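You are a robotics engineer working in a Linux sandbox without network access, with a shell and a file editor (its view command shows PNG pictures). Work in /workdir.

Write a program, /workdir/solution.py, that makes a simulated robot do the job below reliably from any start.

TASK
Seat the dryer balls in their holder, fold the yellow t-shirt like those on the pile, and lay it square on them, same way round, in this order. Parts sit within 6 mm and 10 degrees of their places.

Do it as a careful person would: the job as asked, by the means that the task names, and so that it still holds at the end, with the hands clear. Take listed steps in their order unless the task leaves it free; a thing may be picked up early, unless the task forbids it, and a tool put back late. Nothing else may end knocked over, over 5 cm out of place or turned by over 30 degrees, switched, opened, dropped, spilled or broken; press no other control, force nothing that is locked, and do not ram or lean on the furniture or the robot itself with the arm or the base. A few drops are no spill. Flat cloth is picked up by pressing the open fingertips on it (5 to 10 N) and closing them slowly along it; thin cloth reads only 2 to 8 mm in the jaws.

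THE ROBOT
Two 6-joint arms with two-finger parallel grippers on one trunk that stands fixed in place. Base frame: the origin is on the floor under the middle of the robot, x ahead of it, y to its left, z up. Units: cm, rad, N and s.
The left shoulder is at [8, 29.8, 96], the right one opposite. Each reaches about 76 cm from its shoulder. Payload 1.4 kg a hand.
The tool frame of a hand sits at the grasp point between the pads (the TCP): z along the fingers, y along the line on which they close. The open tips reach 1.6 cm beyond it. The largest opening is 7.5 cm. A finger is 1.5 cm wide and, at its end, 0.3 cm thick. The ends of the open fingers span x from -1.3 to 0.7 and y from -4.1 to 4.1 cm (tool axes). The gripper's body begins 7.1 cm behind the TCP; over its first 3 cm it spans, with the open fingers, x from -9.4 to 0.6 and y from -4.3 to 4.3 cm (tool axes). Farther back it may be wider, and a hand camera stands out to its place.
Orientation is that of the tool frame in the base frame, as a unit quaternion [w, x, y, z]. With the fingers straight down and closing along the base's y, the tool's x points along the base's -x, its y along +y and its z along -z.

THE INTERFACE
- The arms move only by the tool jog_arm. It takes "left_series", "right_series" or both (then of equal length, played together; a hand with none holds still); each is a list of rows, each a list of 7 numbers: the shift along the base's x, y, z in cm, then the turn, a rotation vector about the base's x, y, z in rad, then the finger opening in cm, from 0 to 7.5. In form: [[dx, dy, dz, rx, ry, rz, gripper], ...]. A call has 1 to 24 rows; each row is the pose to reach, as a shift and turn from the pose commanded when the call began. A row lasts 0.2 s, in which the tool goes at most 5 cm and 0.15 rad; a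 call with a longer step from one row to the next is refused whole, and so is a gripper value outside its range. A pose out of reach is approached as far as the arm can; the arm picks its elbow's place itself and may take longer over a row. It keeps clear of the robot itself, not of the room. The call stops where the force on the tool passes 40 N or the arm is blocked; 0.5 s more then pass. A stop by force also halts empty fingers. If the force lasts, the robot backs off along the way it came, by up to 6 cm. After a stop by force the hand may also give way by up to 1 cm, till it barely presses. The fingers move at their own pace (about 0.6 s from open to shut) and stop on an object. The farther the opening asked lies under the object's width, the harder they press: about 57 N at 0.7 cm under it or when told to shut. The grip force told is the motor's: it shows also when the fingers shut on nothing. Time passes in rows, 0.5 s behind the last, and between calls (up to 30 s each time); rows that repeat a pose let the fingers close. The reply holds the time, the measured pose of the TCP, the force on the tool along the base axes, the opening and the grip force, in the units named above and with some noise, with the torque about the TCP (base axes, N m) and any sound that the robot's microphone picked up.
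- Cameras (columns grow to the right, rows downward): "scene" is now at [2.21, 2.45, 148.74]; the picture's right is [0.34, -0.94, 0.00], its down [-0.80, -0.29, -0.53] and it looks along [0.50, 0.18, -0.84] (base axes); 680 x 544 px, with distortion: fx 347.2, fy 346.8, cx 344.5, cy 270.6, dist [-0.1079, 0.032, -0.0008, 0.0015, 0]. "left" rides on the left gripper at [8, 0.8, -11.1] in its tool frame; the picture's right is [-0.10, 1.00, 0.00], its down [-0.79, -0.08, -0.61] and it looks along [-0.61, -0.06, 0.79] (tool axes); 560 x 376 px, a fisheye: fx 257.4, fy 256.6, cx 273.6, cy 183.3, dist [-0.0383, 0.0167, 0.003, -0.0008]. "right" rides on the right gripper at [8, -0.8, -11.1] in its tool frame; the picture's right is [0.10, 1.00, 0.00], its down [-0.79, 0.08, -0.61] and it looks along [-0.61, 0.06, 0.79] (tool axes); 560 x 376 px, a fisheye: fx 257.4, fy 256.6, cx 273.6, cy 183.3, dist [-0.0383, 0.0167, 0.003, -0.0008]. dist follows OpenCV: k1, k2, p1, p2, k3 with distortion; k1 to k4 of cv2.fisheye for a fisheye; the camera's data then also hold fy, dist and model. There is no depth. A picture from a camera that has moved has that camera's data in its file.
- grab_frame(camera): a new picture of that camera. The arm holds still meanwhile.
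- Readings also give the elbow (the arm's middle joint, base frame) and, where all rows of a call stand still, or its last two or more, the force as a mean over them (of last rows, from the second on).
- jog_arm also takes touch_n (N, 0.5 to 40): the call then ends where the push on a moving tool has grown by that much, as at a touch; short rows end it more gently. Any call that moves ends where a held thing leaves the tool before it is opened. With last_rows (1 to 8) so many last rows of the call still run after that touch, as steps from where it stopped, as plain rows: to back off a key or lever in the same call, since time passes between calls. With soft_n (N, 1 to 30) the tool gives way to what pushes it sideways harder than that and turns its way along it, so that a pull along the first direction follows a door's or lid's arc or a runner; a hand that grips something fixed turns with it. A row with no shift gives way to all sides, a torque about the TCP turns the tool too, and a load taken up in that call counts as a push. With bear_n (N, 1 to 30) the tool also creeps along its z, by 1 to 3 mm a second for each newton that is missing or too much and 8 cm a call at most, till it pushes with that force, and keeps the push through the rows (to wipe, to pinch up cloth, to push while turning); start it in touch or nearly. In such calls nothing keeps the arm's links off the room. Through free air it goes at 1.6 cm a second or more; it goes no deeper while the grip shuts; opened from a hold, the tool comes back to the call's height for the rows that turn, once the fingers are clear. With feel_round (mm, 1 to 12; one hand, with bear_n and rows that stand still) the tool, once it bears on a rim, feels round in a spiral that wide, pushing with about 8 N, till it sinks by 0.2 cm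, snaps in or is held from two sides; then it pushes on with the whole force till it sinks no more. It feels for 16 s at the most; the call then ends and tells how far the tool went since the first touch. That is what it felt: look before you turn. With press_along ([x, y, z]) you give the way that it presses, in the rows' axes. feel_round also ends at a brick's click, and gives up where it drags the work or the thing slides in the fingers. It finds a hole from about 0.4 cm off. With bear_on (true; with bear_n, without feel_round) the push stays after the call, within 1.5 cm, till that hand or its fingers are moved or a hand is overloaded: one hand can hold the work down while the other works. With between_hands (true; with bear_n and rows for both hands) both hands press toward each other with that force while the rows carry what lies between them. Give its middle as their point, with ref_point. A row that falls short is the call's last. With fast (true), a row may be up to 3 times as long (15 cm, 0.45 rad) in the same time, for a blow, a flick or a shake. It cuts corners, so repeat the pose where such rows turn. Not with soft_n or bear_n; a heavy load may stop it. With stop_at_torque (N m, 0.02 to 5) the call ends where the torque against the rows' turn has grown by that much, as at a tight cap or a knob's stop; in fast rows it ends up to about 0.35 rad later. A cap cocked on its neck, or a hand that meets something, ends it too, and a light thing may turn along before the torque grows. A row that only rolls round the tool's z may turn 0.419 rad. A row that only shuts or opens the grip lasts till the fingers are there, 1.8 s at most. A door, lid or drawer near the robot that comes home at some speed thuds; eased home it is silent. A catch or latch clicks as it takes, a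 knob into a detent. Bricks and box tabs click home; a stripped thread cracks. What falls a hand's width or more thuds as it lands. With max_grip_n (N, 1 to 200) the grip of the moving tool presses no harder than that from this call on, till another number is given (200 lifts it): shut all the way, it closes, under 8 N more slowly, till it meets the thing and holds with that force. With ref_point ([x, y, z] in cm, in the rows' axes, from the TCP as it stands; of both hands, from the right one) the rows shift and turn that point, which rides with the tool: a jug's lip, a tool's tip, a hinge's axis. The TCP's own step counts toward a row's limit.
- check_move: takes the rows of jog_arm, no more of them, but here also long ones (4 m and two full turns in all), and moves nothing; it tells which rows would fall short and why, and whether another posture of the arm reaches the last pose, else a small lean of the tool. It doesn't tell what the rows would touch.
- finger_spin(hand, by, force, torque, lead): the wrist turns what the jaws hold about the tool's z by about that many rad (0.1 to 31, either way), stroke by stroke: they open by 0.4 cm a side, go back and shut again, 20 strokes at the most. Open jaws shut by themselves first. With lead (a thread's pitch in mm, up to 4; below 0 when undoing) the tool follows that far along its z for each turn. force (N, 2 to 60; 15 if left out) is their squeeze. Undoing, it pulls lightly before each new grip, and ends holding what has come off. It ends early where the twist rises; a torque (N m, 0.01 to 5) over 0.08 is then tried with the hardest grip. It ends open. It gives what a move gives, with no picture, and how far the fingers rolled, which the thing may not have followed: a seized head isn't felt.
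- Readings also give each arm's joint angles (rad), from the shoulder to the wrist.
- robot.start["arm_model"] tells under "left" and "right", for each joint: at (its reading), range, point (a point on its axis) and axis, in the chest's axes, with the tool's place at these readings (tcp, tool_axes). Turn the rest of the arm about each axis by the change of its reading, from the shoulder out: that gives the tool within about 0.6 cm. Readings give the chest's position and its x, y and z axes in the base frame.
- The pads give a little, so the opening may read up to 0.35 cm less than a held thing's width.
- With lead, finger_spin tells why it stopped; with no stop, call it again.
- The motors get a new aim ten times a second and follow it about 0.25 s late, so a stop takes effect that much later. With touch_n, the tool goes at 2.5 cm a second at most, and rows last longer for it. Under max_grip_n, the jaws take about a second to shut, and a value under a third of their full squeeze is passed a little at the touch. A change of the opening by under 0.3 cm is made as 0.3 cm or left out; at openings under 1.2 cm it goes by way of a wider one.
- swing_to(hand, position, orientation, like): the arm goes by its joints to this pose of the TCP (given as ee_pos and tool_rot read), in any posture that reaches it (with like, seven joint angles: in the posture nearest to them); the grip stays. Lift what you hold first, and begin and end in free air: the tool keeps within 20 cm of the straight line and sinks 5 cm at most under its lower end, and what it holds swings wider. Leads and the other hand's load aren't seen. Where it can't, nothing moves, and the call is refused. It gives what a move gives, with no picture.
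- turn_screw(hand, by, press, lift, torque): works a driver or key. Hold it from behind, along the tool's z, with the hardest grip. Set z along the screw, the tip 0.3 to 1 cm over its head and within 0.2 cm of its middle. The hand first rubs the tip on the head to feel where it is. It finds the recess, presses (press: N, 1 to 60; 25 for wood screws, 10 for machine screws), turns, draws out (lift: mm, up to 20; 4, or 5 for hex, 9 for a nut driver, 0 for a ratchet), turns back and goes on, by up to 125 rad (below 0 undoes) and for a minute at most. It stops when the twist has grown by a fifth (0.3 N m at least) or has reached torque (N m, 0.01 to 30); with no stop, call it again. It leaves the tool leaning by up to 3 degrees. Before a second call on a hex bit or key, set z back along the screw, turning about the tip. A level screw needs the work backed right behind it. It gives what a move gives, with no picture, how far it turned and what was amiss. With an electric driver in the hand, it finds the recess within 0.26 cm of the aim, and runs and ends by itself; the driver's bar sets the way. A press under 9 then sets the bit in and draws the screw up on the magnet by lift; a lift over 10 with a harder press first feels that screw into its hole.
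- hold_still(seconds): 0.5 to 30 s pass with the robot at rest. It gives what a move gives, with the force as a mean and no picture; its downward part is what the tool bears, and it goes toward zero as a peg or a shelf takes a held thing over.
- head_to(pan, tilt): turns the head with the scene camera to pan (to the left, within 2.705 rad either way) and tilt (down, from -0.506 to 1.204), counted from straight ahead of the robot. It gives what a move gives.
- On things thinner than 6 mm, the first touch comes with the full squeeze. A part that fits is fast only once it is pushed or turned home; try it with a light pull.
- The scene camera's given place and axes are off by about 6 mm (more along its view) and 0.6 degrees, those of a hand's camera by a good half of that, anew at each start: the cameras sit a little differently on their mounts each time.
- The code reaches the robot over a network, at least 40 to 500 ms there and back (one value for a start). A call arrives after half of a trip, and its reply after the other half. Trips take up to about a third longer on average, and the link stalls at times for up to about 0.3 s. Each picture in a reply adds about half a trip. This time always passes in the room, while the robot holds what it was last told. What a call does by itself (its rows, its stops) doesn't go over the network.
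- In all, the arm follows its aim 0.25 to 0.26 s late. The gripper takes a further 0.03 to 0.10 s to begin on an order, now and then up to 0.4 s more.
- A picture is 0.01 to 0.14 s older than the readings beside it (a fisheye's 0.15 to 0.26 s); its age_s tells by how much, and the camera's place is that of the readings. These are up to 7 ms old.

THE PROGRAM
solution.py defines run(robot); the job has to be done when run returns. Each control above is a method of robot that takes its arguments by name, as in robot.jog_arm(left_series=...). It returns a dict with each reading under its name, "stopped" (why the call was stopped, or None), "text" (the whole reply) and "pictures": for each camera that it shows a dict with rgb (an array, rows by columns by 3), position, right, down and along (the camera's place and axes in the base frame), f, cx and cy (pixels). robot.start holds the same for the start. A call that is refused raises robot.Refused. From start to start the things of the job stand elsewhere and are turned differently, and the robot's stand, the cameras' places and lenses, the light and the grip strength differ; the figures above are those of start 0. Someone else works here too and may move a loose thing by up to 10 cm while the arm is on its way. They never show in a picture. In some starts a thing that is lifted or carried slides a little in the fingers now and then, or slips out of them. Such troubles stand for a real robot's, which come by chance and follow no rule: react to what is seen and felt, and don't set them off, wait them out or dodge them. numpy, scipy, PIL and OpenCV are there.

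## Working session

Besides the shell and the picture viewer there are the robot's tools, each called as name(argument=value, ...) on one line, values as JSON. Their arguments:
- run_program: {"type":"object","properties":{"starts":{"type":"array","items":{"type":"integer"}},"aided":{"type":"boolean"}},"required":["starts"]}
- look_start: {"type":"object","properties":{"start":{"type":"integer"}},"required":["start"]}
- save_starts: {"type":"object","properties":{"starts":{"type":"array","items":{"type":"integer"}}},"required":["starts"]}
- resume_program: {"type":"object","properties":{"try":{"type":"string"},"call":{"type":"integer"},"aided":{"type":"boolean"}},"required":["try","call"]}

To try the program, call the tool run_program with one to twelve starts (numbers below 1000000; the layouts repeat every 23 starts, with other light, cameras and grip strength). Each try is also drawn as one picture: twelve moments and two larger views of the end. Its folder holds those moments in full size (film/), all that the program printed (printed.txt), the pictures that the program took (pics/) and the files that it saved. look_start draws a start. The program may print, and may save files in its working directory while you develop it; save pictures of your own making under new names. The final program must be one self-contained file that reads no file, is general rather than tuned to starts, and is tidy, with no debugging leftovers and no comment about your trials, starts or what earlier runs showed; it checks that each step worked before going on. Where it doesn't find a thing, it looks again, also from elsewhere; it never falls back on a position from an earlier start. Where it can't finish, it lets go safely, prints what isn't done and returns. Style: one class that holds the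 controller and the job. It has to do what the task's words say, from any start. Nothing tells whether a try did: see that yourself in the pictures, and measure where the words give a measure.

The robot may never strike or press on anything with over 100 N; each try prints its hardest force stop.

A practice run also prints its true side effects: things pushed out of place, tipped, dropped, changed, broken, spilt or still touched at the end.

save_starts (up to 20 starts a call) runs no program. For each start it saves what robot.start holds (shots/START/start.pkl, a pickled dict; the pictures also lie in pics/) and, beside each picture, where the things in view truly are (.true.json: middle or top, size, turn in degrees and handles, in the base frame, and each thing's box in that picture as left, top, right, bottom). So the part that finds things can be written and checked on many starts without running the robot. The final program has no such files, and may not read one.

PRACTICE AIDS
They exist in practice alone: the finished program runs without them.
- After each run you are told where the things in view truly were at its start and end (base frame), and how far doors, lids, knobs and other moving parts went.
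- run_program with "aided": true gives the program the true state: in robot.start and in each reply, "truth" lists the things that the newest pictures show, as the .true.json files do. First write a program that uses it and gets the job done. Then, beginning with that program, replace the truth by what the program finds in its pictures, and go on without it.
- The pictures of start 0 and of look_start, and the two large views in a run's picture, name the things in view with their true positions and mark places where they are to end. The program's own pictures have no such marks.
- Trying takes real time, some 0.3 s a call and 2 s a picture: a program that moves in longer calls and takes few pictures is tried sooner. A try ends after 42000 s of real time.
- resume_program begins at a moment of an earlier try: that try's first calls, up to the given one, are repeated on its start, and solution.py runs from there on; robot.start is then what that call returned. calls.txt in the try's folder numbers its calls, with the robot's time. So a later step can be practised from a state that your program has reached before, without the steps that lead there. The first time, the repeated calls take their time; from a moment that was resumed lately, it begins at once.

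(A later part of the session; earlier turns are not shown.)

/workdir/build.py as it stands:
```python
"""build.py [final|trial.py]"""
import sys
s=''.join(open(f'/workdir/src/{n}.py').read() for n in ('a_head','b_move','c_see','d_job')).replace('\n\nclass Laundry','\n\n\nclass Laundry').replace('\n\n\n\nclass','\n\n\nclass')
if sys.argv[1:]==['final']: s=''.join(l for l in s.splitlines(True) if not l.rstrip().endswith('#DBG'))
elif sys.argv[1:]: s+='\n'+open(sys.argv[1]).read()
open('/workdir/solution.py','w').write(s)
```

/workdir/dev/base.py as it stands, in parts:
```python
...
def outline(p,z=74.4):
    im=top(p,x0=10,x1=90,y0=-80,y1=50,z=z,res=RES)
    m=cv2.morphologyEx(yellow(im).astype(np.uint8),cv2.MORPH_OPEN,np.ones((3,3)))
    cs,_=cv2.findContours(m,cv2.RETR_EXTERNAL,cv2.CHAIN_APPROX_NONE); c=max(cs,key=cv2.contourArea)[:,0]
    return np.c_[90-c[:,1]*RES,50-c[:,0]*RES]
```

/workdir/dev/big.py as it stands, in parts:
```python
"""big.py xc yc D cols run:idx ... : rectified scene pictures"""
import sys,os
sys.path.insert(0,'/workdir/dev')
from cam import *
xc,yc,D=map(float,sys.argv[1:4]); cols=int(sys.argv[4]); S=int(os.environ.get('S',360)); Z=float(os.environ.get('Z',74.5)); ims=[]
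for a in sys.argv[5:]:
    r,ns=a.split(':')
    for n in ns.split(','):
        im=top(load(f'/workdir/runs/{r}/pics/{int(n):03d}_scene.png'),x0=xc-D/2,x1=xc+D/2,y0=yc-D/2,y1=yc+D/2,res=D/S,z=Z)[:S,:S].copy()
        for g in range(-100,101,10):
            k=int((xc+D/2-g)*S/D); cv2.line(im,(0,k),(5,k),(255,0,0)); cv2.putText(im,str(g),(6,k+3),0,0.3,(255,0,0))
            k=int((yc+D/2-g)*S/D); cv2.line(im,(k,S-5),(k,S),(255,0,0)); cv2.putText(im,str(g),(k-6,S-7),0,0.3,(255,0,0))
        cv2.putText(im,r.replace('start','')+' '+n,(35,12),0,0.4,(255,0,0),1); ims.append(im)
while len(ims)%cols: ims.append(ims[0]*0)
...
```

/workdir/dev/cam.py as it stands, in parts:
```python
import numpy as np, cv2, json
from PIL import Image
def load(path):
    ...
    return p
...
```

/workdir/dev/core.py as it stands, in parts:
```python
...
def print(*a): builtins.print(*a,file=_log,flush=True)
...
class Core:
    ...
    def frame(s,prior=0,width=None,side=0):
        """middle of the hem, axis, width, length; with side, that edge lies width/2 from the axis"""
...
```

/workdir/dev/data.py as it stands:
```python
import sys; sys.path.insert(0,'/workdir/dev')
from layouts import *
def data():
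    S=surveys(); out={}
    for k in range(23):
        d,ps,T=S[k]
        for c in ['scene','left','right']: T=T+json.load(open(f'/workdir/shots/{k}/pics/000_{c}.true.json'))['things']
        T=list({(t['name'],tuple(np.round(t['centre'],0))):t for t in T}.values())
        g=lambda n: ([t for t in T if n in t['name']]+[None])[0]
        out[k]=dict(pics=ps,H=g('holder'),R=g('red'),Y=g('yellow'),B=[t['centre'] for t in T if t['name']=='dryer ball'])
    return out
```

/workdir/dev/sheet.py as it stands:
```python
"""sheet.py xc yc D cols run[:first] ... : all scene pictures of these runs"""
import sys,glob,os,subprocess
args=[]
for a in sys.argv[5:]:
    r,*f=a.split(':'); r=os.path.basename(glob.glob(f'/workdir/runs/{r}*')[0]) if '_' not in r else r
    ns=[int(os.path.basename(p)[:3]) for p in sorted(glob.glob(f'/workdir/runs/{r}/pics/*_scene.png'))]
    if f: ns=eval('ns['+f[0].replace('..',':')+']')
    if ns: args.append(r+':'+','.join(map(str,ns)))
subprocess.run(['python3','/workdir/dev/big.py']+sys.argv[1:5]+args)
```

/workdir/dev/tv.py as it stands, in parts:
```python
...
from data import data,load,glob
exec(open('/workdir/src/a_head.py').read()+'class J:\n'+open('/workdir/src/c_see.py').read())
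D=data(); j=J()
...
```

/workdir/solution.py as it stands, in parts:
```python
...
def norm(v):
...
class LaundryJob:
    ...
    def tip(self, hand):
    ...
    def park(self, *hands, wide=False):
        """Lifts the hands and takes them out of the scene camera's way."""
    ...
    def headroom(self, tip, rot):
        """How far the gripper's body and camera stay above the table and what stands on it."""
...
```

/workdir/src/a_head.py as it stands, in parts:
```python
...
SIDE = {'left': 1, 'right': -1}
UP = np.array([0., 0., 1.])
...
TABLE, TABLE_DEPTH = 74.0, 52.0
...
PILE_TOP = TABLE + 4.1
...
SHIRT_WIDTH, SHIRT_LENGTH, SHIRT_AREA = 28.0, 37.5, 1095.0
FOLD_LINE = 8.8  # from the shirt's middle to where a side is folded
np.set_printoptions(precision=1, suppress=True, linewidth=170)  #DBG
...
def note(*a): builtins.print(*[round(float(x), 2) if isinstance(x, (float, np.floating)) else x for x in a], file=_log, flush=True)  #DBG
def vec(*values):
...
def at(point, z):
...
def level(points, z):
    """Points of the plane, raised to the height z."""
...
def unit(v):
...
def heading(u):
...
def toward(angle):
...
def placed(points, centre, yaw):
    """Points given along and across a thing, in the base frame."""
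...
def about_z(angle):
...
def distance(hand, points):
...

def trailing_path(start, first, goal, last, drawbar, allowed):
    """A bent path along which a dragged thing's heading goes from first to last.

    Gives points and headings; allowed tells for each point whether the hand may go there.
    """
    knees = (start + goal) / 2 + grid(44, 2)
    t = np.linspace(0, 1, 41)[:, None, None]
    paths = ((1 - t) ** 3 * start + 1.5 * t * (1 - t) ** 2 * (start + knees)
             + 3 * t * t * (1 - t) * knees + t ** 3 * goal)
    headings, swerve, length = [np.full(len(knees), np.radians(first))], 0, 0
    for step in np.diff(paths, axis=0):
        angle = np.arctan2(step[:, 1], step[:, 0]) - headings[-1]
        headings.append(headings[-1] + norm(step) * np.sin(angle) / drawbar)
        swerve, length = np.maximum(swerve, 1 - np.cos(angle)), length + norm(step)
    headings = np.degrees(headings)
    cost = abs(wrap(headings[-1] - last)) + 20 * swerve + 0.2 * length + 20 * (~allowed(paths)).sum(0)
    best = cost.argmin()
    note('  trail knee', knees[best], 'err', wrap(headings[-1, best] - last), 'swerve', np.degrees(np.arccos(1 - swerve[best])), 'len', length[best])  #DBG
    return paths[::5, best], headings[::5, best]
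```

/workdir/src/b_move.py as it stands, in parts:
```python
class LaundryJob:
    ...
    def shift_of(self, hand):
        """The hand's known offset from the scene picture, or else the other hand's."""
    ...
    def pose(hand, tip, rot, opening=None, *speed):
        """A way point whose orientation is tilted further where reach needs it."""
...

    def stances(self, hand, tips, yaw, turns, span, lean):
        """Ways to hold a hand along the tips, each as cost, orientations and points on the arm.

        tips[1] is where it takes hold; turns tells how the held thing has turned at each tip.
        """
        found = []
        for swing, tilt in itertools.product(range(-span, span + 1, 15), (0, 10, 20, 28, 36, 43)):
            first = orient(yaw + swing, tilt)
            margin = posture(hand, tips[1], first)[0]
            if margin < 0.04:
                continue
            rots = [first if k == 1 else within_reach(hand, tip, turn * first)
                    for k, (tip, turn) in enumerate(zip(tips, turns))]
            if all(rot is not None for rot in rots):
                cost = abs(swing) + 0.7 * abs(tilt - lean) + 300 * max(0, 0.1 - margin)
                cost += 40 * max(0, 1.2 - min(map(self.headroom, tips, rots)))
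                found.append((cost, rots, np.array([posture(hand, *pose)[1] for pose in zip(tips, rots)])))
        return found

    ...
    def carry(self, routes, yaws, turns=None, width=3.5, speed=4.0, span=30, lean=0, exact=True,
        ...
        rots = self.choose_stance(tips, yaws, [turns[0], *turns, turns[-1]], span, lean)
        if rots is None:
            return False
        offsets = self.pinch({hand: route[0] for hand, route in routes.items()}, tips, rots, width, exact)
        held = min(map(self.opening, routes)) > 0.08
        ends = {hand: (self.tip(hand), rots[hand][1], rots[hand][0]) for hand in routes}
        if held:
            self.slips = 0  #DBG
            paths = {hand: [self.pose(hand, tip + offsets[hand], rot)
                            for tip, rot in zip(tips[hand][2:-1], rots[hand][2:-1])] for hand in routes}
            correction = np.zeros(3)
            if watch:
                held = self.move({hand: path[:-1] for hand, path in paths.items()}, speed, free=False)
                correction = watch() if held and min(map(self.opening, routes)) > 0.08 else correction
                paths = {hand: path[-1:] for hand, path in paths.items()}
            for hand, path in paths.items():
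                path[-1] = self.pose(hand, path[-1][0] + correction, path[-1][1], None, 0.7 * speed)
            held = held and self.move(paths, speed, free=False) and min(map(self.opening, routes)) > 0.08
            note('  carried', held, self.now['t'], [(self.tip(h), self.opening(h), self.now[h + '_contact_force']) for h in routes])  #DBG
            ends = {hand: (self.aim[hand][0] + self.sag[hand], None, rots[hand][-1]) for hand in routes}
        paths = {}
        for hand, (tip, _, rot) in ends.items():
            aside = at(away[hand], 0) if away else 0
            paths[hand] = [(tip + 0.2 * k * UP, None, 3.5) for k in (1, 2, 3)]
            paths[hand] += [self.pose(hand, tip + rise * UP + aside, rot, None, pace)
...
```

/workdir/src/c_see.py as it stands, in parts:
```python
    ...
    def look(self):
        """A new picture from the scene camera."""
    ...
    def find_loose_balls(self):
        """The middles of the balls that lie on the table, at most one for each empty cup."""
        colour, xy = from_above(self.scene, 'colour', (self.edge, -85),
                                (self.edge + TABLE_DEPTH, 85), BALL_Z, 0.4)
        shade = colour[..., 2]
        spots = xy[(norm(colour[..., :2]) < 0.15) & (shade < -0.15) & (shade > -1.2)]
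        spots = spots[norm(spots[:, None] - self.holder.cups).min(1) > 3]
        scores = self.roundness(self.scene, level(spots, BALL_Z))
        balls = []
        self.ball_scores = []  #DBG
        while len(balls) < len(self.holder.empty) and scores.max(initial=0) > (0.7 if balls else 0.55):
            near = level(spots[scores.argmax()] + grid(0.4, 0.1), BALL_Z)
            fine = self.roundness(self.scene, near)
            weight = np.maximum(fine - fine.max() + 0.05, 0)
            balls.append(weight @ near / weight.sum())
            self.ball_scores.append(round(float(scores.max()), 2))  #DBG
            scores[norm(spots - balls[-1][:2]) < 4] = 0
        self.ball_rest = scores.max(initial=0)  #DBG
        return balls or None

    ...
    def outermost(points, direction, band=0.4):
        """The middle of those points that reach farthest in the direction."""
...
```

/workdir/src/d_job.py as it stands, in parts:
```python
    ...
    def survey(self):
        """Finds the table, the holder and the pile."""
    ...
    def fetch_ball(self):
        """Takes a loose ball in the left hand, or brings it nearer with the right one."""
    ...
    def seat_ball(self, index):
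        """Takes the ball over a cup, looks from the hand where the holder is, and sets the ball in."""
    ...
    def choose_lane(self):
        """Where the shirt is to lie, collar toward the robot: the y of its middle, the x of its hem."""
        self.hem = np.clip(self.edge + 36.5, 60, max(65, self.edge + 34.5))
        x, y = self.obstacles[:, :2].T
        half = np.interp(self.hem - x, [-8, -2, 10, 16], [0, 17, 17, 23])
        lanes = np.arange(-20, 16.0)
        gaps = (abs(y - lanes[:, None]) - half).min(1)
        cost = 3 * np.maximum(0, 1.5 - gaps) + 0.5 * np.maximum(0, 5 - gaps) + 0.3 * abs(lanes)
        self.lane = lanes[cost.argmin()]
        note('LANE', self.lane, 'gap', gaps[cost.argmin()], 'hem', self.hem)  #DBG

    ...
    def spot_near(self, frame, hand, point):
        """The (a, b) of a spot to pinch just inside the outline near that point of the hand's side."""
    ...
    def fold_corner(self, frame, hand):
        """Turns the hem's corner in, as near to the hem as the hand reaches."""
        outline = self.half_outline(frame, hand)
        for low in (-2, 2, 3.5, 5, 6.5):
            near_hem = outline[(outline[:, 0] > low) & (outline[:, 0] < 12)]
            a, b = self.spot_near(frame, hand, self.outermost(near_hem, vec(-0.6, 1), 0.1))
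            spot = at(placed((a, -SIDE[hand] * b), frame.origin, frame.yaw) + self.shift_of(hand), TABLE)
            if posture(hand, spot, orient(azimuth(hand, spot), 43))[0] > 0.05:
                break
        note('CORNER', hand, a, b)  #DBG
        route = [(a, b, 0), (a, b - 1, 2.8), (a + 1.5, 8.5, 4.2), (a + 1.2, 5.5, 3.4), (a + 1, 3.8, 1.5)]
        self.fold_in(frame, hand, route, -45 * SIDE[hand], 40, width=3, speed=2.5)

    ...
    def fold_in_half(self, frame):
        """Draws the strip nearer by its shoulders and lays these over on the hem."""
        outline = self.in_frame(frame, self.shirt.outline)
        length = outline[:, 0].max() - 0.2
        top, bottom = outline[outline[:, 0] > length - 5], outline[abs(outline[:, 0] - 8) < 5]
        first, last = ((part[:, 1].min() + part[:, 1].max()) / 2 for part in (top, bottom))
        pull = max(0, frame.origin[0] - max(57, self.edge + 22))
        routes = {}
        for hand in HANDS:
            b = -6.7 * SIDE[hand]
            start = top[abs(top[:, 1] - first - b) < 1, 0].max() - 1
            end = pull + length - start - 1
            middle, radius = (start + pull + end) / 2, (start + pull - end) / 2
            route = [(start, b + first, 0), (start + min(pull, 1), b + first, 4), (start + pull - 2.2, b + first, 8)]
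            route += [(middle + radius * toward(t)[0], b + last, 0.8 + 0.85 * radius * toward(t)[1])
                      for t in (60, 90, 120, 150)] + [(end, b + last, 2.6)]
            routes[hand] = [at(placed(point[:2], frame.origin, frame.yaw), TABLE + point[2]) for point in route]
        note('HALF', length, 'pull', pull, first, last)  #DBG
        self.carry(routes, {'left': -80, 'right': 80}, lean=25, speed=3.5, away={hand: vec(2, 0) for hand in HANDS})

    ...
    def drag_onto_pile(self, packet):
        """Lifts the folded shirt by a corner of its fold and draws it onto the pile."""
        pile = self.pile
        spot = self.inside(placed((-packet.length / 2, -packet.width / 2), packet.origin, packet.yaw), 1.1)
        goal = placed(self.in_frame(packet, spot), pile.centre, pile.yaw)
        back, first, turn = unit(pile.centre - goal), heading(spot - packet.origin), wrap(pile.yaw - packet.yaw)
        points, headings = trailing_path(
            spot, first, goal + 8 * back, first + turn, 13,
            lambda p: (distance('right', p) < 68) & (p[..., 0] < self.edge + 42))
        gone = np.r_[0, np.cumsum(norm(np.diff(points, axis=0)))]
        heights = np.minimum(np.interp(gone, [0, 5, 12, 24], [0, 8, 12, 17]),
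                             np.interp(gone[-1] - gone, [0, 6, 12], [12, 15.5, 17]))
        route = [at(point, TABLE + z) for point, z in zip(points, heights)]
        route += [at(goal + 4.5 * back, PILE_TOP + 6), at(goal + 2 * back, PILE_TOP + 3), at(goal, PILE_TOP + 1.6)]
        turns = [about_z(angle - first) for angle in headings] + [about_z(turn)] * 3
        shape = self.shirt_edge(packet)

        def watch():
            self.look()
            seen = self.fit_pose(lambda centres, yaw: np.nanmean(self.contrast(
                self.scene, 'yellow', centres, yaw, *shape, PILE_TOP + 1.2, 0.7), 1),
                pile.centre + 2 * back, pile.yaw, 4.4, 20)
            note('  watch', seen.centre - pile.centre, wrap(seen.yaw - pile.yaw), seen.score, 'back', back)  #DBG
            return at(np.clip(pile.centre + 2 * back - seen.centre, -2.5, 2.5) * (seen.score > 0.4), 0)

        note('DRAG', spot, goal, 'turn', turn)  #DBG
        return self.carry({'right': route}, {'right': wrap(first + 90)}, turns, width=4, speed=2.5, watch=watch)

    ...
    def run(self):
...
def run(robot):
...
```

```bash
cd /workdir; python3 - <<'E'
p='/workdir/src/d_job.py'; s=open(p).read()
s=s.replace("0.5 * np.maximum(0, 5 - gaps) + 0.3 * abs(lanes)","0.3 * np.maximum(0, 5 - gaps) + 0.04 * lanes ** 2")
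open(p,'w').write(s)
p='/workdir/src/c_see.py'; s=open(p).read()
s=s.replace("(0.7 if balls else 0.55)","(0.76 if balls else 0.55)")
open(p,'w').write(s)
E
cat > dev/mock2.py <<'E'
"""kinematic stand-in: mock2.py layouts..."""
import pickle,numpy as np,sys,os,builtins,time
sys.path.insert(0,'/workdir/dev')
from data import data
from cam import load
from scipy.spatial.transform import Rotation as Rot
D=data()
class Refused(Exception): pass
def turned(path,c,c1,a=0):
    p=load('/workdir/runs/'+path+'_scene.png'); R=Rot.from_euler('z',a,degrees=True)
    p['position']=R.apply(p['position']-[*c,0])+[*c1,0]
    for k in('right','down','along'): p[k]=R.apply(p[k])
    return p
class Mock:
    Refused=Refused
    def __init__(s,st,g):
        s.start=pickle.load(open(f'/workdir/shots/{st}/start.pkl','rb')); s.n={k:v for k,v in s.start.items()}; s.g=g; s.st=st; s.tag=''; s.cmd={h:np.array(s.n[h+'_ee_pos']) for h in('left','right')}
    def check_move(s,**kw): return {'text':'every row is in reach'}
    def jog_arm(s,**kw):
        n=dict(s.n); g=s.g
        for h in('left','right'):
            rows=kw.get(h+'_series')
            if not rows: continue
            assert len(rows)<=24
            p=s.cmd[h];q=n[h+'_tool_rot'];R=Rot.from_quat([*q[1:],q[0]]); pr=np.zeros(7); bad=[]; low=[]
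            for r in np.array(rows):
                assert np.linalg.norm(r[:3]-pr[:3])<=5 and (Rot.from_rotvec(r[3:6])*Rot.from_rotvec(pr[3:6]).inv()).magnitude()<=.15 and 0<=r[6]<=7.5,(r,pr,s.tag)
                pr=r; Q=Rot.from_rotvec(r[3:6])*R; tip=p+r[:3]+Q.apply(g['TIP']); m=g['posture'](h,tip,Q)
                if m[0]<0.0: bad.append((np.round(tip),round(m[0],2)))
                t=tip.copy(); t[2]=max(t[2],74.3); low.append(s.job.headroom(t,Q))
            if bad: print('  UNREACH',s.tag,h,len(bad),min(bad,key=lambda b:b[1]))
            if min(low)<0.8: print('  LOW',s.tag,h,round(min(low),1))
            q=Q.as_quat(); s.cmd[h]=p+pr[:3]; n[h+'_ee_pos']=list(p+pr[:3]+[0,0,max(0,74.3-tip[2])]); n[h+'_tool_rot']=[q[3],*q[:3]]; n[h+'_opening']=4.6 if pr[6]==4.0 and s.tag=='balls' else max(pr[6],.3); N=len(rows)
        n['t']=round(n['t']+N*.2+.7,1); n['stopped']=None; s.n=n; return n
    def head_to(s,**kw): return s.n
    def grab_frame(s,camera):
        P=dict(s.start['pictures']); j=s.job; t=s.tag; to=(j.hem,j.lane)
        P['scene']={'turn_heap':lambda:turned('016_start85/pics/042',(44,-4),(j.hem-20,j.lane)),
          'shake_out_heap':lambda:turned('016_start85/pics/054',(63,0),to),'hang_by_sleeves':lambda:turned('016_start108/pics/065',(63,-1),to),
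          'hang_by_hem':lambda:turned('018_start85/pics/078',(66.2,-3.3),to),'fold_sleeveleft':lambda:turned('018_start85/pics/086',(66.2,-3.3),to),
          'fold_cornerleft':lambda:turned('018_start85/pics/094',(66.2,-3.3),to),'fold_sleeveright':lambda:turned('015_start85/pics/098',(66.5,-3.3),to),
          'fold_cornerright':lambda:turned('015_start85/pics/106',(66.5,-3.3),to),'fold_in_half':lambda:turned('020_start85/pics/122',(57,-4),(max(57,j.edge+22),j.lane)),
          'drag_onto_pile':lambda:turned('021_start85/pics/142',(47.6,-49.7),j.pile.centre,j.pile.yaw+25)}.get(t,lambda:D[s.st]['pics'][0])()
        return {'pictures':P}
for st in map(int,sys.argv[1:]):
    g={}; exec(open('/workdir/solution.py').read(),g)
    if not os.environ.get('V'): g['note']=lambda *a: print(' ',m.tag,*[round(float(x),1) if isinstance(x,float) else x for x in a]) if a[0] in('FAILED','  NO STANCE','LANE','CORNER','  trail knee') or a[0]=='  stance' and a[-1]>45 else None
    print('==',st); m=Mock(st,g); J=g['LaundryJob']; j=m.job=J(m)
    for name in 'turn_heap shake_out_heap hang_by_sleeves hang_by_hem fold_sleeve fold_corner fold_in_half drag_onto_pile'.split():
        def w(*a,f=getattr(j,name),name=name,**k):
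            m.tag=name+(a[1] if name in('fold_sleeve','fold_corner') else ''); r=f(*a,**k)
            if name=='shake_out_heap': m.tag=name
            return r
        setattr(j,name,w)
    def balls():
        j.survey(); m.tag='balls'; j.ball_in_view=lambda p,place: place; j.holder_in_view=lambda p: j.holder; B=j.find_loose_balls()
        for k,b in enumerate(B):
            j.find_loose_balls=lambda:[b]
            j.fetch_ball(); j.seat_ball(k); j.park('left','right',wide=True)
        m.tag=''; j.survey=lambda:(j.park('left','right',wide=True),j.look())
    j.seat_balls=balls; t=time.time()
    j.run(); print(m.n['t'],'cpu',round(time.time()-t))
E
python3 build.py; V=1 python3 dev/mock2.py 16 2>&1 | grep -v "touch\|closed\|carried\|  shift\|LOOK" | cut -c1-200
```

```text
== 16
SURVEY 3.5 0 edge 26.6 holder [50.4 32.1] 57.35 0.93 pile [ 46.6 -49.5] -25.5 1.07
BALL [36.7 14.4 76.3] of 1 cups [0, 1, 2] [0.97, 0.96, 0.96] 0.72
  at ball left [36.7 14.4 75.4] want [36.7 14.4 75.4] yaw 0.0 tilt 0.0 [0.0, 0.0, -0.3]
  holding 4.6 0.1
  down [46.9 26.8 76.4] want [46.9 26.8 76.4] tilt 0.0 [0.0, 0.0, -0.3] 4.6
BALL [ 40.4 -21.5  76.4] of 1 cups [0, 1, 2] [0.97, 0.96, 0.96] 0.72
  at ball right [ 40.4 -21.5  75.5] want [ 40.4 -21.5  75.5] yaw 0.0 tilt 0.0 [0.1, -0.4, 0.1]
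  holding 4.6 0.0
  down [34.6  8.  75.6] want [34.6  8.  75.6] tilt 3.0 [0.1, -0.4, 0.1] 4.6
BALL [55.4 12.4 76.3] of 1 cups [0, 1, 2] [0.97, 0.96, 0.96] 0.72
  at ball left [55.6 12.3 75.5] want [55.6 12.3 75.5] yaw 0.0 tilt 15.0 [0.0, 0.0, -0.3]
  holding 4.6 0.1
  down [53.9 37.5 76.4] want [53.9 37.5 76.4] tilt 6.0 [0.0, 0.0, -0.3] 4.6
LANE -4.0 gap 3.4 hem 63.1
  frame [51.  -5.4] 196.0 W 21.74 L 17.66 fill 0.82
HEAP [44.1 -4.4] turn 168.0 goal [43.1 -4. ]
HEAP [42.9 -5.2] turn 4.0 goal [43.1 -4. ]
LAY [array([41. ,  6.8]), array([ 37. , -12.4])] 9.5
  stance [(30, 0, 0), (120, 20, 20)] gap 17.02 cost 14.0
  frame [58.4  2.2] 207.0 W 27.17 L 32.48 fill 0.92
LAY [array([30.2,  5.8]), array([ 47. , -21.6])] 19.5
  stance [(-45, 0, 0), (45, 0, 0)] gap 25.28 cost 0.0
  frame [55.8 -3.4] 187.0 W 27.9 L 28.13 fill 1.0
LAY [array([52.8,  9. ]), array([ 56.2, -16.2])] 12.91
  stance [(-75, 10, 28), (75, 20, 28)] gap 23.91 cost 21.71
  frame [63.  -3.8] 183.0 W 27.7 L 37.05 fill 1.0
SLEEVE left 27.99 19.94
  stance [(3, 0, 23)] gap 99 cost 0.0
  edges [(2, np.float64(10.4), np.float64(13.8)), (6, np.float64(10.1), np.float64(13.9)), (10, np.float64(10.1), np.float64(13.9)), (18, np.float64(9.3), np.float64(14.2)), (26, np.float64(9.5), np.f
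CORNER left -0.01 9.45
  stance [(-42, 36, 49)] gap 99 cost 25.2
  edges [(2, np.float64(8.2), np.float64(13.8)), (6, np.float64(9.0), np.float64(13.9)), (10, np.float64(9.4), np.float64(13.9)), (18, np.float64(9.4), np.float64(14.1)), (26, np.float64(9.4), np.floa
SLEEVE right 28.23 20.33
  stance [(3, 0, 33)] gap 99 cost 0.0
  edges [(2, np.float64(9.6), np.float64(9.7)), (6, np.float64(9.3), np.float64(9.0)), (10, np.float64(9.3), np.float64(8.4)), (18, np.float64(8.8), np.float64(7.4)), (26, np.float64(8.5), np.float64(
HALF 36.92 pull 6.31 -1.2 -0.06
  stance [(-80, 28, 30), (80, 28, 28)] gap 17.55 cost 4.2
  packet [49.7 -4.6] 5.0 L 19.15 W 22.18 fill 0.81
  packet [49.7 -4.6] 5.0 L 19.15 W 22.18 fill 0.81
  trail knee [ 79.  -56.9] err 0.41 swerve 74.01 len 62.16
DRAG [ 43.  -14.6] [ 35.8 -54.7] turn -30.5
  stance [(-34, 0, 0)] gap 99 cost 0.0
  watch [-0.1  2. ] -9.0 0.79 back [0.9 0.4]
  packet [ 46.5 -46.4] -25.5 L 18.78 W 20.15 fill 0.87
RESULT [-1.4  2.7] 0.0 18.78 20.15
Done.
241.9 cpu 4
```

```bash
cd /workdir; python3 dev/mock2.py $(seq 0 22) 2>&1 | cut -c1-170 | grep -v "^Done\|cpu"
```

```text
== 0
   LANE 8.0 gap -2.7 hem 66.3
  hang_by_hem   stance [(-75, 10, 27), (45, 28, 42)] gap 24.9 cost 146.0
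  LOW hang_by_hem right -0.9
  LOW hang_by_hem right -0.7
  fold_cornerleft CORNER left -0.0 9.4
  drag_onto_pile   trail knee [ 90.9 -24.9] err 25.1 swerve 107.8 len 55.2
== 1
   LANE -10.0 gap 1.5 hem 62.9
  hang_by_hem   stance [(-90, 20, 35), (75, 10, 18)] gap 24.1 cost 58.1
  LOW hang_by_hem left 0.8
  fold_cornerleft CORNER left -0.0 9.4
  drag_onto_pile   trail knee [ 52.  -61.8] err 0.1 swerve 45.9 len 51.2
== 2
   LANE -11.0 gap 1.3 hem 65.7
  fold_cornerleft CORNER left -0.0 9.4
  fold_cornerleft   stance [(-27, 43, 75)] gap 99 cost 275.1
  LOW fold_cornerleft left -4.2
  LOW fold_cornerleft left -4.0
  drag_onto_pile   trail knee [ 85.3 -47.5] err 19.8 swerve 92.1 len 55.9
== 3
   LANE -4.0 gap 3.1 hem 65.0
  hang_by_hem   stance [(-90, 20, 33), (75, 20, 30)] gap 26.1 cost 49.8
  fold_cornerleft CORNER left -0.0 9.4
  drag_onto_pile   trail knee [ 70.6 -59.6] err 0.6 swerve 67.5 len 56.7
== 4
   LANE -16.0 gap 2.0 hem 60.0
  hang_by_hem   stance [(-45, 20, 38), (75, 10, 13)] gap 24.0 cost 51.0
  fold_cornerleft CORNER left -0.0 9.4
  fold_cornerleft   stance [(-57, 43, 54)] gap 99 cost 47.2
  drag_onto_pile   trail knee [ 54.5 -55. ] err -0.4 swerve 55.6 len 34.7
== 5
   LANE -5.0 gap 2.4 hem 66.9
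  hang_by_hem   stance [(-45, 20, 40), (60, 20, 35)] gap 26.0 cost 87.0
  fold_cornerleft CORNER left -0.0 9.4
  drag_onto_pile   trail knee [ 89.4 -36.9] err 31.0 swerve 98.9 len 53.9
== 6
   LANE -5.0 gap 2.1 hem 63.3
  fold_cornerleft CORNER left -0.0 9.4
  drag_onto_pile   trail knee [ 74.  -52.4] err 0.4 swerve 73.8 len 51.1
== 7
   LANE -1.0 gap 5.8 hem 60.0
  fold_cornerleft CORNER left -0.0 9.4
  drag_onto_pile   trail knee [ 57.7 -54.1] err 0.8 swerve 52.7 len 51.9
== 8
   LANE -19.0 gap 1.6 hem 62.9
  turn_heap   stance [(30, 20, 20), (105, 28, 28)] gap 17.4 cost 48.6
  fold_cornerleft CORNER left 2.2 9.6
  fold_cornerleft   stance [(-42, 43, 70)] gap 99 cost 211.9
  LOW fold_cornerleft left -2.9
  LOW fold_cornerleft left -2.7
  drag_onto_pile   trail knee [ 58.8 -69.3] err -0.5 swerve 55.3 len 49.3
== 9
   LANE -10.0 gap -1.6 hem 70.7
  hang_by_hem   stance [(-15, 36, 54), (15, 28, 40)] gap 27.2 cost 212.2
  LOW hang_by_hem left 0.0
  LOW hang_by_hem left 0.2
  fold_cornerleft CORNER left 4.6 9.5
  fold_cornerleft   stance [(-27, 43, 75)] gap 99 cost 276.2
  LOW fold_cornerleft left -4.2
  LOW fold_cornerleft left -4.0
  drag_onto_pile   trail knee [ 67.3 -43. ] err 1.3 swerve 79.5 len 34.0
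== 10
   LANE 11.0 gap 2.2 hem 60.0
  fold_cornerleft CORNER left -0.0 9.4
  drag_onto_pile   trail knee [ 64.8 -31.6] err 1.5 swerve 69.4 len 45.3
== 11
   LANE -4.0 gap 4.0 hem 60.0
  fold_cornerleft CORNER left -0.0 9.4
  drag_onto_pile   trail knee [ 55.4 -50.9] err 0.4 swerve 52.4 len 46.0
== 12
   LANE -14.0 gap -6.5 hem 63.5
  hang_by_hem   stance [(-90, 36, 51), (75, 10, 20)] gap 27.5 cost 172.8
  LOW hang_by_hem left -1.4
  LOW hang_by_hem left -1.6
  LOW hang_by_hem left -1.6
  LOW hang_by_hem left 0.5
  LOW hang_by_hem left -0.8
  LOW hang_by_hem left -0.6
  fold_cornerleft CORNER left 2.2 9.6
  fold_cornerleft   stance [(-42, 43, 60)] gap 99 cost 227.3
  LOW fold_cornerleft left 0.6
  LOW fold_cornerleft left -3.0
  LOW fold_cornerleft left -3.4
  LOW fold_cornerleft left -3.4
  LOW fold_cornerleft left -3.4
  LOW fold_cornerleft left -3.3
  LOW fold_cornerleft left 0.3
  drag_onto_pile   trail knee [ 49.5 -42.7] err 1.8 swerve 55.5 len 22.0
== 13
   LANE -4.0 gap 4.2 hem 64.3
  fold_cornerleft CORNER left -0.0 9.4
  drag_onto_pile   trail knee [ 81.2 -45.4] err -0.5 swerve 84.7 len 52.6
== 14
   LANE 4.0 gap 3.0 hem 66.1
  hang_by_hem   stance [(-75, 10, 30), (60, 28, 41)] gap 25.3 cost 45.1
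  fold_cornerleft CORNER left -0.0 9.4
  drag_onto_pile   trail knee [ 58.2 -33. ] err 1.2 swerve 63.5 len 34.8
== 15
   LANE -5.0 gap 1.7 hem 66.3
  hang_by_hem   stance [(-30, 20, 38), (75, 28, 37)] gap 27.6 cost 80.6
  fold_cornerleft CORNER left -0.0 9.4
  drag_onto_pile   trail knee [ 81.1 -57.1] err -0.2 swerve 76.2 len 58.4
== 16
   LANE -4.0 gap 3.4 hem 63.1
  fold_cornerleft CORNER left -0.0 9.4
  drag_onto_pile   trail knee [ 79.  -56.9] err 0.4 swerve 74.0 len 62.2
== 17
   LANE -2.0 gap 5.3 hem 62.9
  fold_cornerleft CORNER left -0.0 9.4
  drag_onto_pile   trail knee [ 54. -55.] err 0.2 swerve 48.2 len 54.3
== 18
   LANE -7.0 gap 0.1 hem 60.0
  fold_cornerleft CORNER left -0.0 9.4
  drag_onto_pile   trail knee [ 73.2 -44. ] err 0.1 swerve 82.8 len 44.0
== 19
   LANE 0.0 gap 5.8 hem 65.5
  hang_by_hem   stance [(-75, 20, 33), (60, 20, 32)] gap 26.0 cost 53.5
  fold_cornerleft CORNER left -0.0 9.4
  drag_onto_pile   trail knee [ 71.9 -39.9] err 2.0 swerve 78.2 len 43.7
== 20
   LANE 0.0 gap 5.5 hem 60.0
  fold_cornerleft CORNER left -0.0 9.4
  drag_onto_pile   trail knee [ 57.3 -48.9] err -0.4 swerve 54.0 len 51.2
== 21
   LANE -6.0 gap 2.3 hem 65.3
  hang_by_hem   stance [(-75, 20, 36), (75, 28, 35)] gap 27.7 cost 80.8
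  LOW hang_by_hem left 0.0
  LOW hang_by_hem left 0.2
  fold_cornerleft CORNER left -0.0 9.4
  fold_cornerleft   stance [(-27, 43, 63)] gap 99 cost 115.1
  LOW fold_cornerleft left -0.5
  LOW fold_cornerleft left -0.3
  drag_onto_pile   trail knee [ 76.5 -56. ] err -0.4 swerve 74.1 len 55.9
== 22
   LANE -11.0 gap 1.7 hem 66.5
  hang_by_hem   stance [(-30, 28, 46), (75, 28, 36)] gap 28.6 cost 86.6
  fold_cornerleft CORNER left 2.2 9.6
  fold_cornerleft   stance [(-42, 43, 61)] gap 99 cost 81.0
  LOW fold_cornerleft left 0.0
  LOW fold_cornerleft left 0.2
  drag_onto_pile   trail knee [ 62.1 -52.1] err -0.0 swerve 65.7 len 39.5
```

```bash
cd /workdir; S=260 python3 dev/sheet.py 52 -35 70 7 016_start108:-5.. 016_start131:-5.. 016_start85:-4..; tail -8 runs/016_start108/log.txt | cut -c1-260;  tail -8 runs/016_start131/log.txt | cut -c1-260
```

```text
  closed right 208.6 [32.6 -6.6 75.6] want [29.9 -8. ] [-1.5, -3.9, 15.1] 0.35
LOOK half 219.6 1818 area 370 {'centre': [54.1, -2.3, 75.3], 'top_z': 78.7, 'own_corners': [[62.4, 5.6, 75.9], [62.0, -15.0, 74.2], [54.8, -4.4, 75.3], [57.6, 1.7, 74.5]], 'lies_open': 0.34, 'neck': [59.8, -5.2, 77.3]}
  packet [53.5 -4. ] 0.0 24.8 16.2
  style [(-30, 0)] gap 99
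  closed right 226.2 [ 49.7 -11.5  74.8] want [ 49.3 -12.2] [1.4, 0.7, 7.5] 0.51
  held [(array([ 59.9, -40.3, 102. ]), 0.22, [-4.2, 0.0, -3.4])]
LOOK end 240.3 2102 area 407 {'centre': [49.7, -43.8, 78.2], 'top_z': 82.1, 'own_corners': [[61.0, -36.3, 74.3], [45.7, -51.7, 78.4], [48.1, -45.2, 80.0], [55.9, -39.0, 74.5]], 'lies_open': 0.31, 'neck': [58.6, -44.1, 76.5]}
LOOK end 240.3 2107 area 395 {'centre': [49.7, -43.8, 78.2], 'top_z': 82.1, 'own_corners': [[61.0, -36.3, 74.3], [45.7, -51.7, 78.4], [48.1, -45.2, 80.0], [55.9, -39.0, 74.5]], 'lies_open': 0.31, 'neck': [58.6, -44.1, 76.5]}
   check: right hand would fall short: row 1, 2, 3, 4, 5 (row 1: the arm would meet the robot's body; short by 24.0 cm a
   failed [(-80, 28), (80, 36)] 17.6
   check: right hand would fall short: row 1, 2, 3, 4, 5, 6 (row 1: the arm would meet the robot's body; short by 24.9 c
   failed [(-80, 28), (80, 43)] 19.1
   check: left hand would fall short: row 1, 2, 3, 4 (row 1: the arm would meet the robot's body; short by 25.4 cm and 1
   failed [(-80, 36), (80, 43)] 20.6
   check: left hand would fall short: row 1, 2, 3, 4 (row 1: the arm would meet the robot's body; short by 27.1 cm and 1
   failed [(-80, 43), (80, 43)] 21.9
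```

View /tmp/a.png

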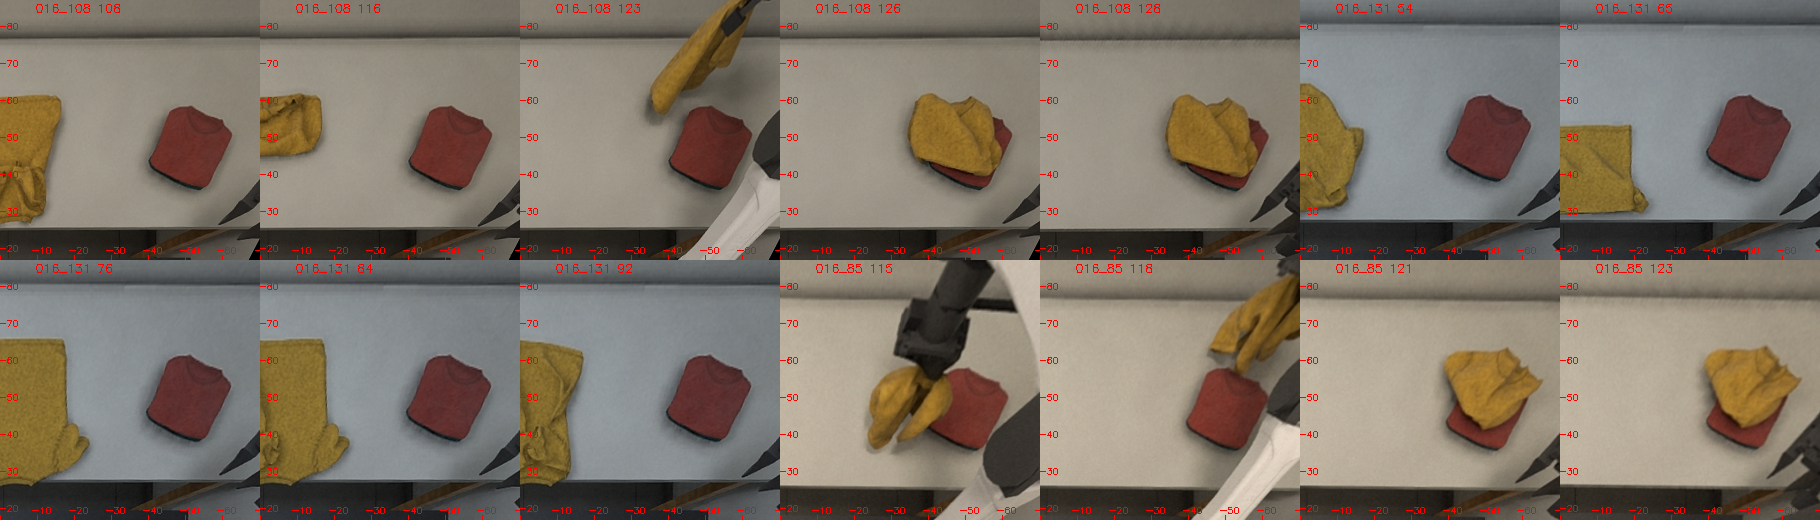

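```bash
cd /workdir; python3 - <<'E'
p='/workdir/src/a_head.py'; s=open(p).read()
s=s[:s.index('def trailing_path')]+'''def towing_path(start, first, goal, last, allowed):
    """Points and headings for a hand that tows a thing, turning it from heading first to last.

    The thing's tail follows a curve, as wide as the points that are allowed to the hand permit.
    """
    t = np.linspace(0, 1, 400)[:, None]
    begin, end = start - DRAWBAR * toward(first), goal - DRAWBAR * toward(last)
    for bend in np.array([0.4, 0.32, 0.24, 0.17, 0.1, 0.05]) * norm(end - begin):
        tail = ((1 - t) ** 3 * begin + 3 * t * (1 - t) ** 2 * (begin + 0.2 * norm(end - begin) * toward(first))
                + 3 * t * t * (1 - t) * (end - bend * toward(last)) + t ** 3 * end)
        ahead = unit(np.gradient(tail, axis=0))
        points = tail + DRAWBAR * ahead
        if allowed(points).all():
            break
    gone = np.r_[0, np.cumsum(norm(np.diff(points, axis=0)))]
    picks = np.searchsorted(gone, np.linspace(0, gone[-1] - 1e-6, 11))
    note('  tow bend', bend, 'ok', allowed(points).all(), 'len', gone[-1], 'max x', points[:, 0].max(), 'r', distance('right', points).max())  #DBG
    return points[picks], heading(ahead[picks].T), gone[picks]

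'''
s=s.replace("FOLD_LINE =","DRAWBAR = 13.0  # from the hand to where a half-lifted folded shirt drags\nFOLD_LINE =")
open(p,'w').write(s)
p='/workdir/src/d_job.py'; s=open(p).read()
a=s.index("        points, headings = trailing_path("); b=s.index("        shape = self.shirt_edge")
s=s[:a]+'''        points, headings, gone = towing_path(
            spot, first, goal + 11 * back, first + turn,
            lambda p: (distance('right', p) < 73) & (p[:, 0] < self.edge + TABLE_DEPTH - 7))
        route = [at(spot, TABLE), *level(points, TABLE + np.interp(gone, [0, 6, 14], [8, 14, 18]))]
        route += [at(goal + k * back, PILE_TOP + z) for k, z in ((7.5, 10), (4.5, 6), (2, 3), (0, 1.6))]
        turns = [about_z(angle - first) for angle in (first, *headings)] + [about_z(turn)] * 4
'''+s[b:]
a=s.index("        for low in (-2, 2"); b=s.index("        note('CORNER'")
s=s[:a]+'''        for low in (-2, 2, 3.5, 5, 6.5, 8):
            near_hem = outline[(outline[:, 0] > low) & (outline[:, 0] < 12)]
            a, b = self.spot_near(frame, hand, self.outermost(near_hem, vec(-0.6, 1), 0.1))
            if distance(hand, placed((a, -SIDE[hand] * b), frame.origin, frame.yaw) + self.shift_of(hand)) < 63:
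                break
'''+s[b:]
s=s.replace("max(57, self.edge + 22))","max(np.clip(self.pile.centre[0], 57, 61), self.edge + 22))")
open(p,'w').write(s)
p='/workdir/src/b_move.py'; s=open(p).read()
s=s.replace('''    def stances(''','''    def clear_pose(self, hand, tip, rot, *speed):
        """A way point that is in reach, raised where the gripper's bulk needs it."""
        rise = max(0, 1.2 - self.headroom(*self.pose(hand, tip, rot)[:2]))
        return self.pose(hand, tip + rise * UP, rot, None, *speed)

    def stances(''')
s=s.replace("paths = {hand: [self.pose(hand, tip + offsets[hand], rot)","paths = {hand: [self.clear_pose(hand, tip + offsets[hand], rot)")
s=s.replace("self.pose(hand, path[-1][0] + correction, path[-1][1], None, 0.7 * speed)","self.clear_pose(hand, path[-1][0] + correction, path[-1][1], 0.7 * speed)")
open(p,'w').write(s)
E
sed -i "s/'  trail knee'/'  tow bend'/" dev/mock2.py; python3 build.py; python3 dev/mock2.py $(seq 0 22) 2>&1 | cut -c1-170 | grep -v "^Done\|cpu\|LANE\|CORNER left -0"
```

```text
== 0
  hang_by_hem   stance [(-75, 10, 27), (45, 28, 42)] gap 24.9 cost 146.0
  drag_onto_pile   tow bend 7.3 ok True len 65.1 max x 76.8 r 71.3
== 1
  hang_by_hem   stance [(-90, 20, 35), (75, 10, 18)] gap 24.1 cost 58.1
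  fold_cornerleft CORNER left 2.2 9.6
  drag_onto_pile   tow bend 18.1 ok True len 48.4 max x 49.8 r 57.5
== 2
  fold_cornerleft CORNER left 4.6 9.5
  drag_onto_pile   tow bend 2.1 ok False len 67.3 max x 77.6 r 76.1
== 3
  hang_by_hem   stance [(-90, 20, 33), (75, 20, 30)] gap 26.1 cost 49.8
  fold_cornerleft CORNER left 2.2 9.6
  drag_onto_pile   tow bend 16.8 ok True len 58.0 max x 63.4 r 59.0
== 4
  hang_by_hem   stance [(-45, 20, 38), (75, 10, 13)] gap 24.0 cost 51.0
  fold_cornerleft CORNER left 2.2 9.6
  drag_onto_pile   tow bend 11.1 ok True len 31.8 max x 50.7 r 51.3
== 5
  hang_by_hem   stance [(-45, 20, 40), (60, 20, 35)] gap 26.0 cost 87.0
  fold_cornerleft CORNER left 3.6 9.4
  drag_onto_pile   tow bend 1.8 ok False len 69.9 max x 81.2 r 76.2
== 6
  drag_onto_pile   tow bend 14.3 ok True len 51.5 max x 65.1 r 59.8
== 7
  drag_onto_pile   tow bend 17.2 ok True len 51.9 max x 54.8 r 49.5
== 8
  turn_heap   stance [(30, 20, 20), (105, 28, 28)] gap 17.4 cost 48.6
  fold_cornerleft CORNER left 8.2 9.3
  drag_onto_pile   tow bend 15.4 ok True len 49.4 max x 55.0 r 55.5
== 9
  hang_by_hem   stance [(-15, 36, 54), (15, 28, 40)] gap 27.2 cost 212.2
  fold_cornerleft CORNER left 8.2 9.3
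  drag_onto_pile   tow bend 8.2 ok True len 33.3 max x 60.3 r 54.4
== 10
  drag_onto_pile   tow bend 11.9 ok True len 47.3 max x 57.8 r 54.0
== 11
  drag_onto_pile   tow bend 14.5 ok True len 46.5 max x 52.9 r 47.1
== 12
  hang_by_hem   stance [(-90, 36, 51), (75, 10, 20)] gap 27.5 cost 172.8
  LOW hang_by_hem left -1.4
  LOW hang_by_hem left -1.6
  LOW hang_by_hem left -1.6
  LOW hang_by_hem left 0.5
  fold_cornerleft CORNER left 6.6 9.2
  fold_cornerleft   stance [(-42, 36, 54)] gap 99 cost 149.0
  LOW fold_cornerleft left -1.4
  LOW fold_cornerleft left -1.6
  LOW fold_cornerleft left -1.6
  LOW fold_cornerleft left -0.9
  drag_onto_pile   tow bend 6.3 ok True len 20.3 max x 48.6 r 42.8
== 13
  drag_onto_pile   tow bend 12.2 ok True len 53.2 max x 67.9 r 61.9
== 14
  hang_by_hem   stance [(-75, 10, 30), (60, 28, 41)] gap 25.3 cost 45.1
  drag_onto_pile   tow bend 10.0 ok True len 34.4 max x 54.4 r 49.6
== 15
  hang_by_hem   stance [(-30, 20, 38), (75, 28, 37)] gap 27.6 cost 80.6
  fold_cornerleft CORNER left 2.2 9.6
  drag_onto_pile   tow bend 16.8 ok True len 58.5 max x 70.2 r 65.8
== 16
  drag_onto_pile   tow bend 16.4 ok True len 62.9 max x 65.0 r 60.6
== 17
  drag_onto_pile   tow bend 18.7 ok True len 53.6 max x 51.7 r 47.1
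== 18
  drag_onto_pile   tow bend 9.6 ok True len 45.0 max x 62.9 r 57.0
== 19
  hang_by_hem   stance [(-75, 20, 33), (60, 20, 32)] gap 26.0 cost 53.5
  drag_onto_pile   tow bend 11.2 ok True len 44.8 max x 63.6 r 57.7
== 20
  drag_onto_pile   tow bend 17.6 ok True len 49.1 max x 53.1 r 49.8
== 21
  hang_by_hem   stance [(-75, 20, 36), (75, 28, 35)] gap 27.7 cost 80.8
  fold_cornerleft CORNER left 2.2 9.6
  fold_cornerleft   stance [(-27, 43, 58)] gap 99 cost 51.8
  drag_onto_pile   tow bend 15.5 ok True len 56.8 max x 66.2 r 61.6
== 22
  hang_by_hem   stance [(-30, 28, 46), (75, 28, 36)] gap 28.6 cost 86.6
  fold_cornerleft CORNER left 6.6 9.2
  drag_onto_pile   tow bend 11.5 ok True len 38.2 max x 56.5 r 51.8
```

```bash
cd /workdir; python3 - <<'E'
p='/workdir/src/d_job.py'; s=open(p).read()
s=s.replace('''        route = [at(spot, TABLE), *level(points''','''        points[:, 0] = np.minimum(points[:, 0], self.edge + TABLE_DEPTH - 5)
        route = [at(spot, TABLE), *level(points''')
open(p,'w').write(s)
E
python3 build.py; python3 dev/mock2.py 5 | tail -2
```

```text
Done.
246.8 cpu 4
```

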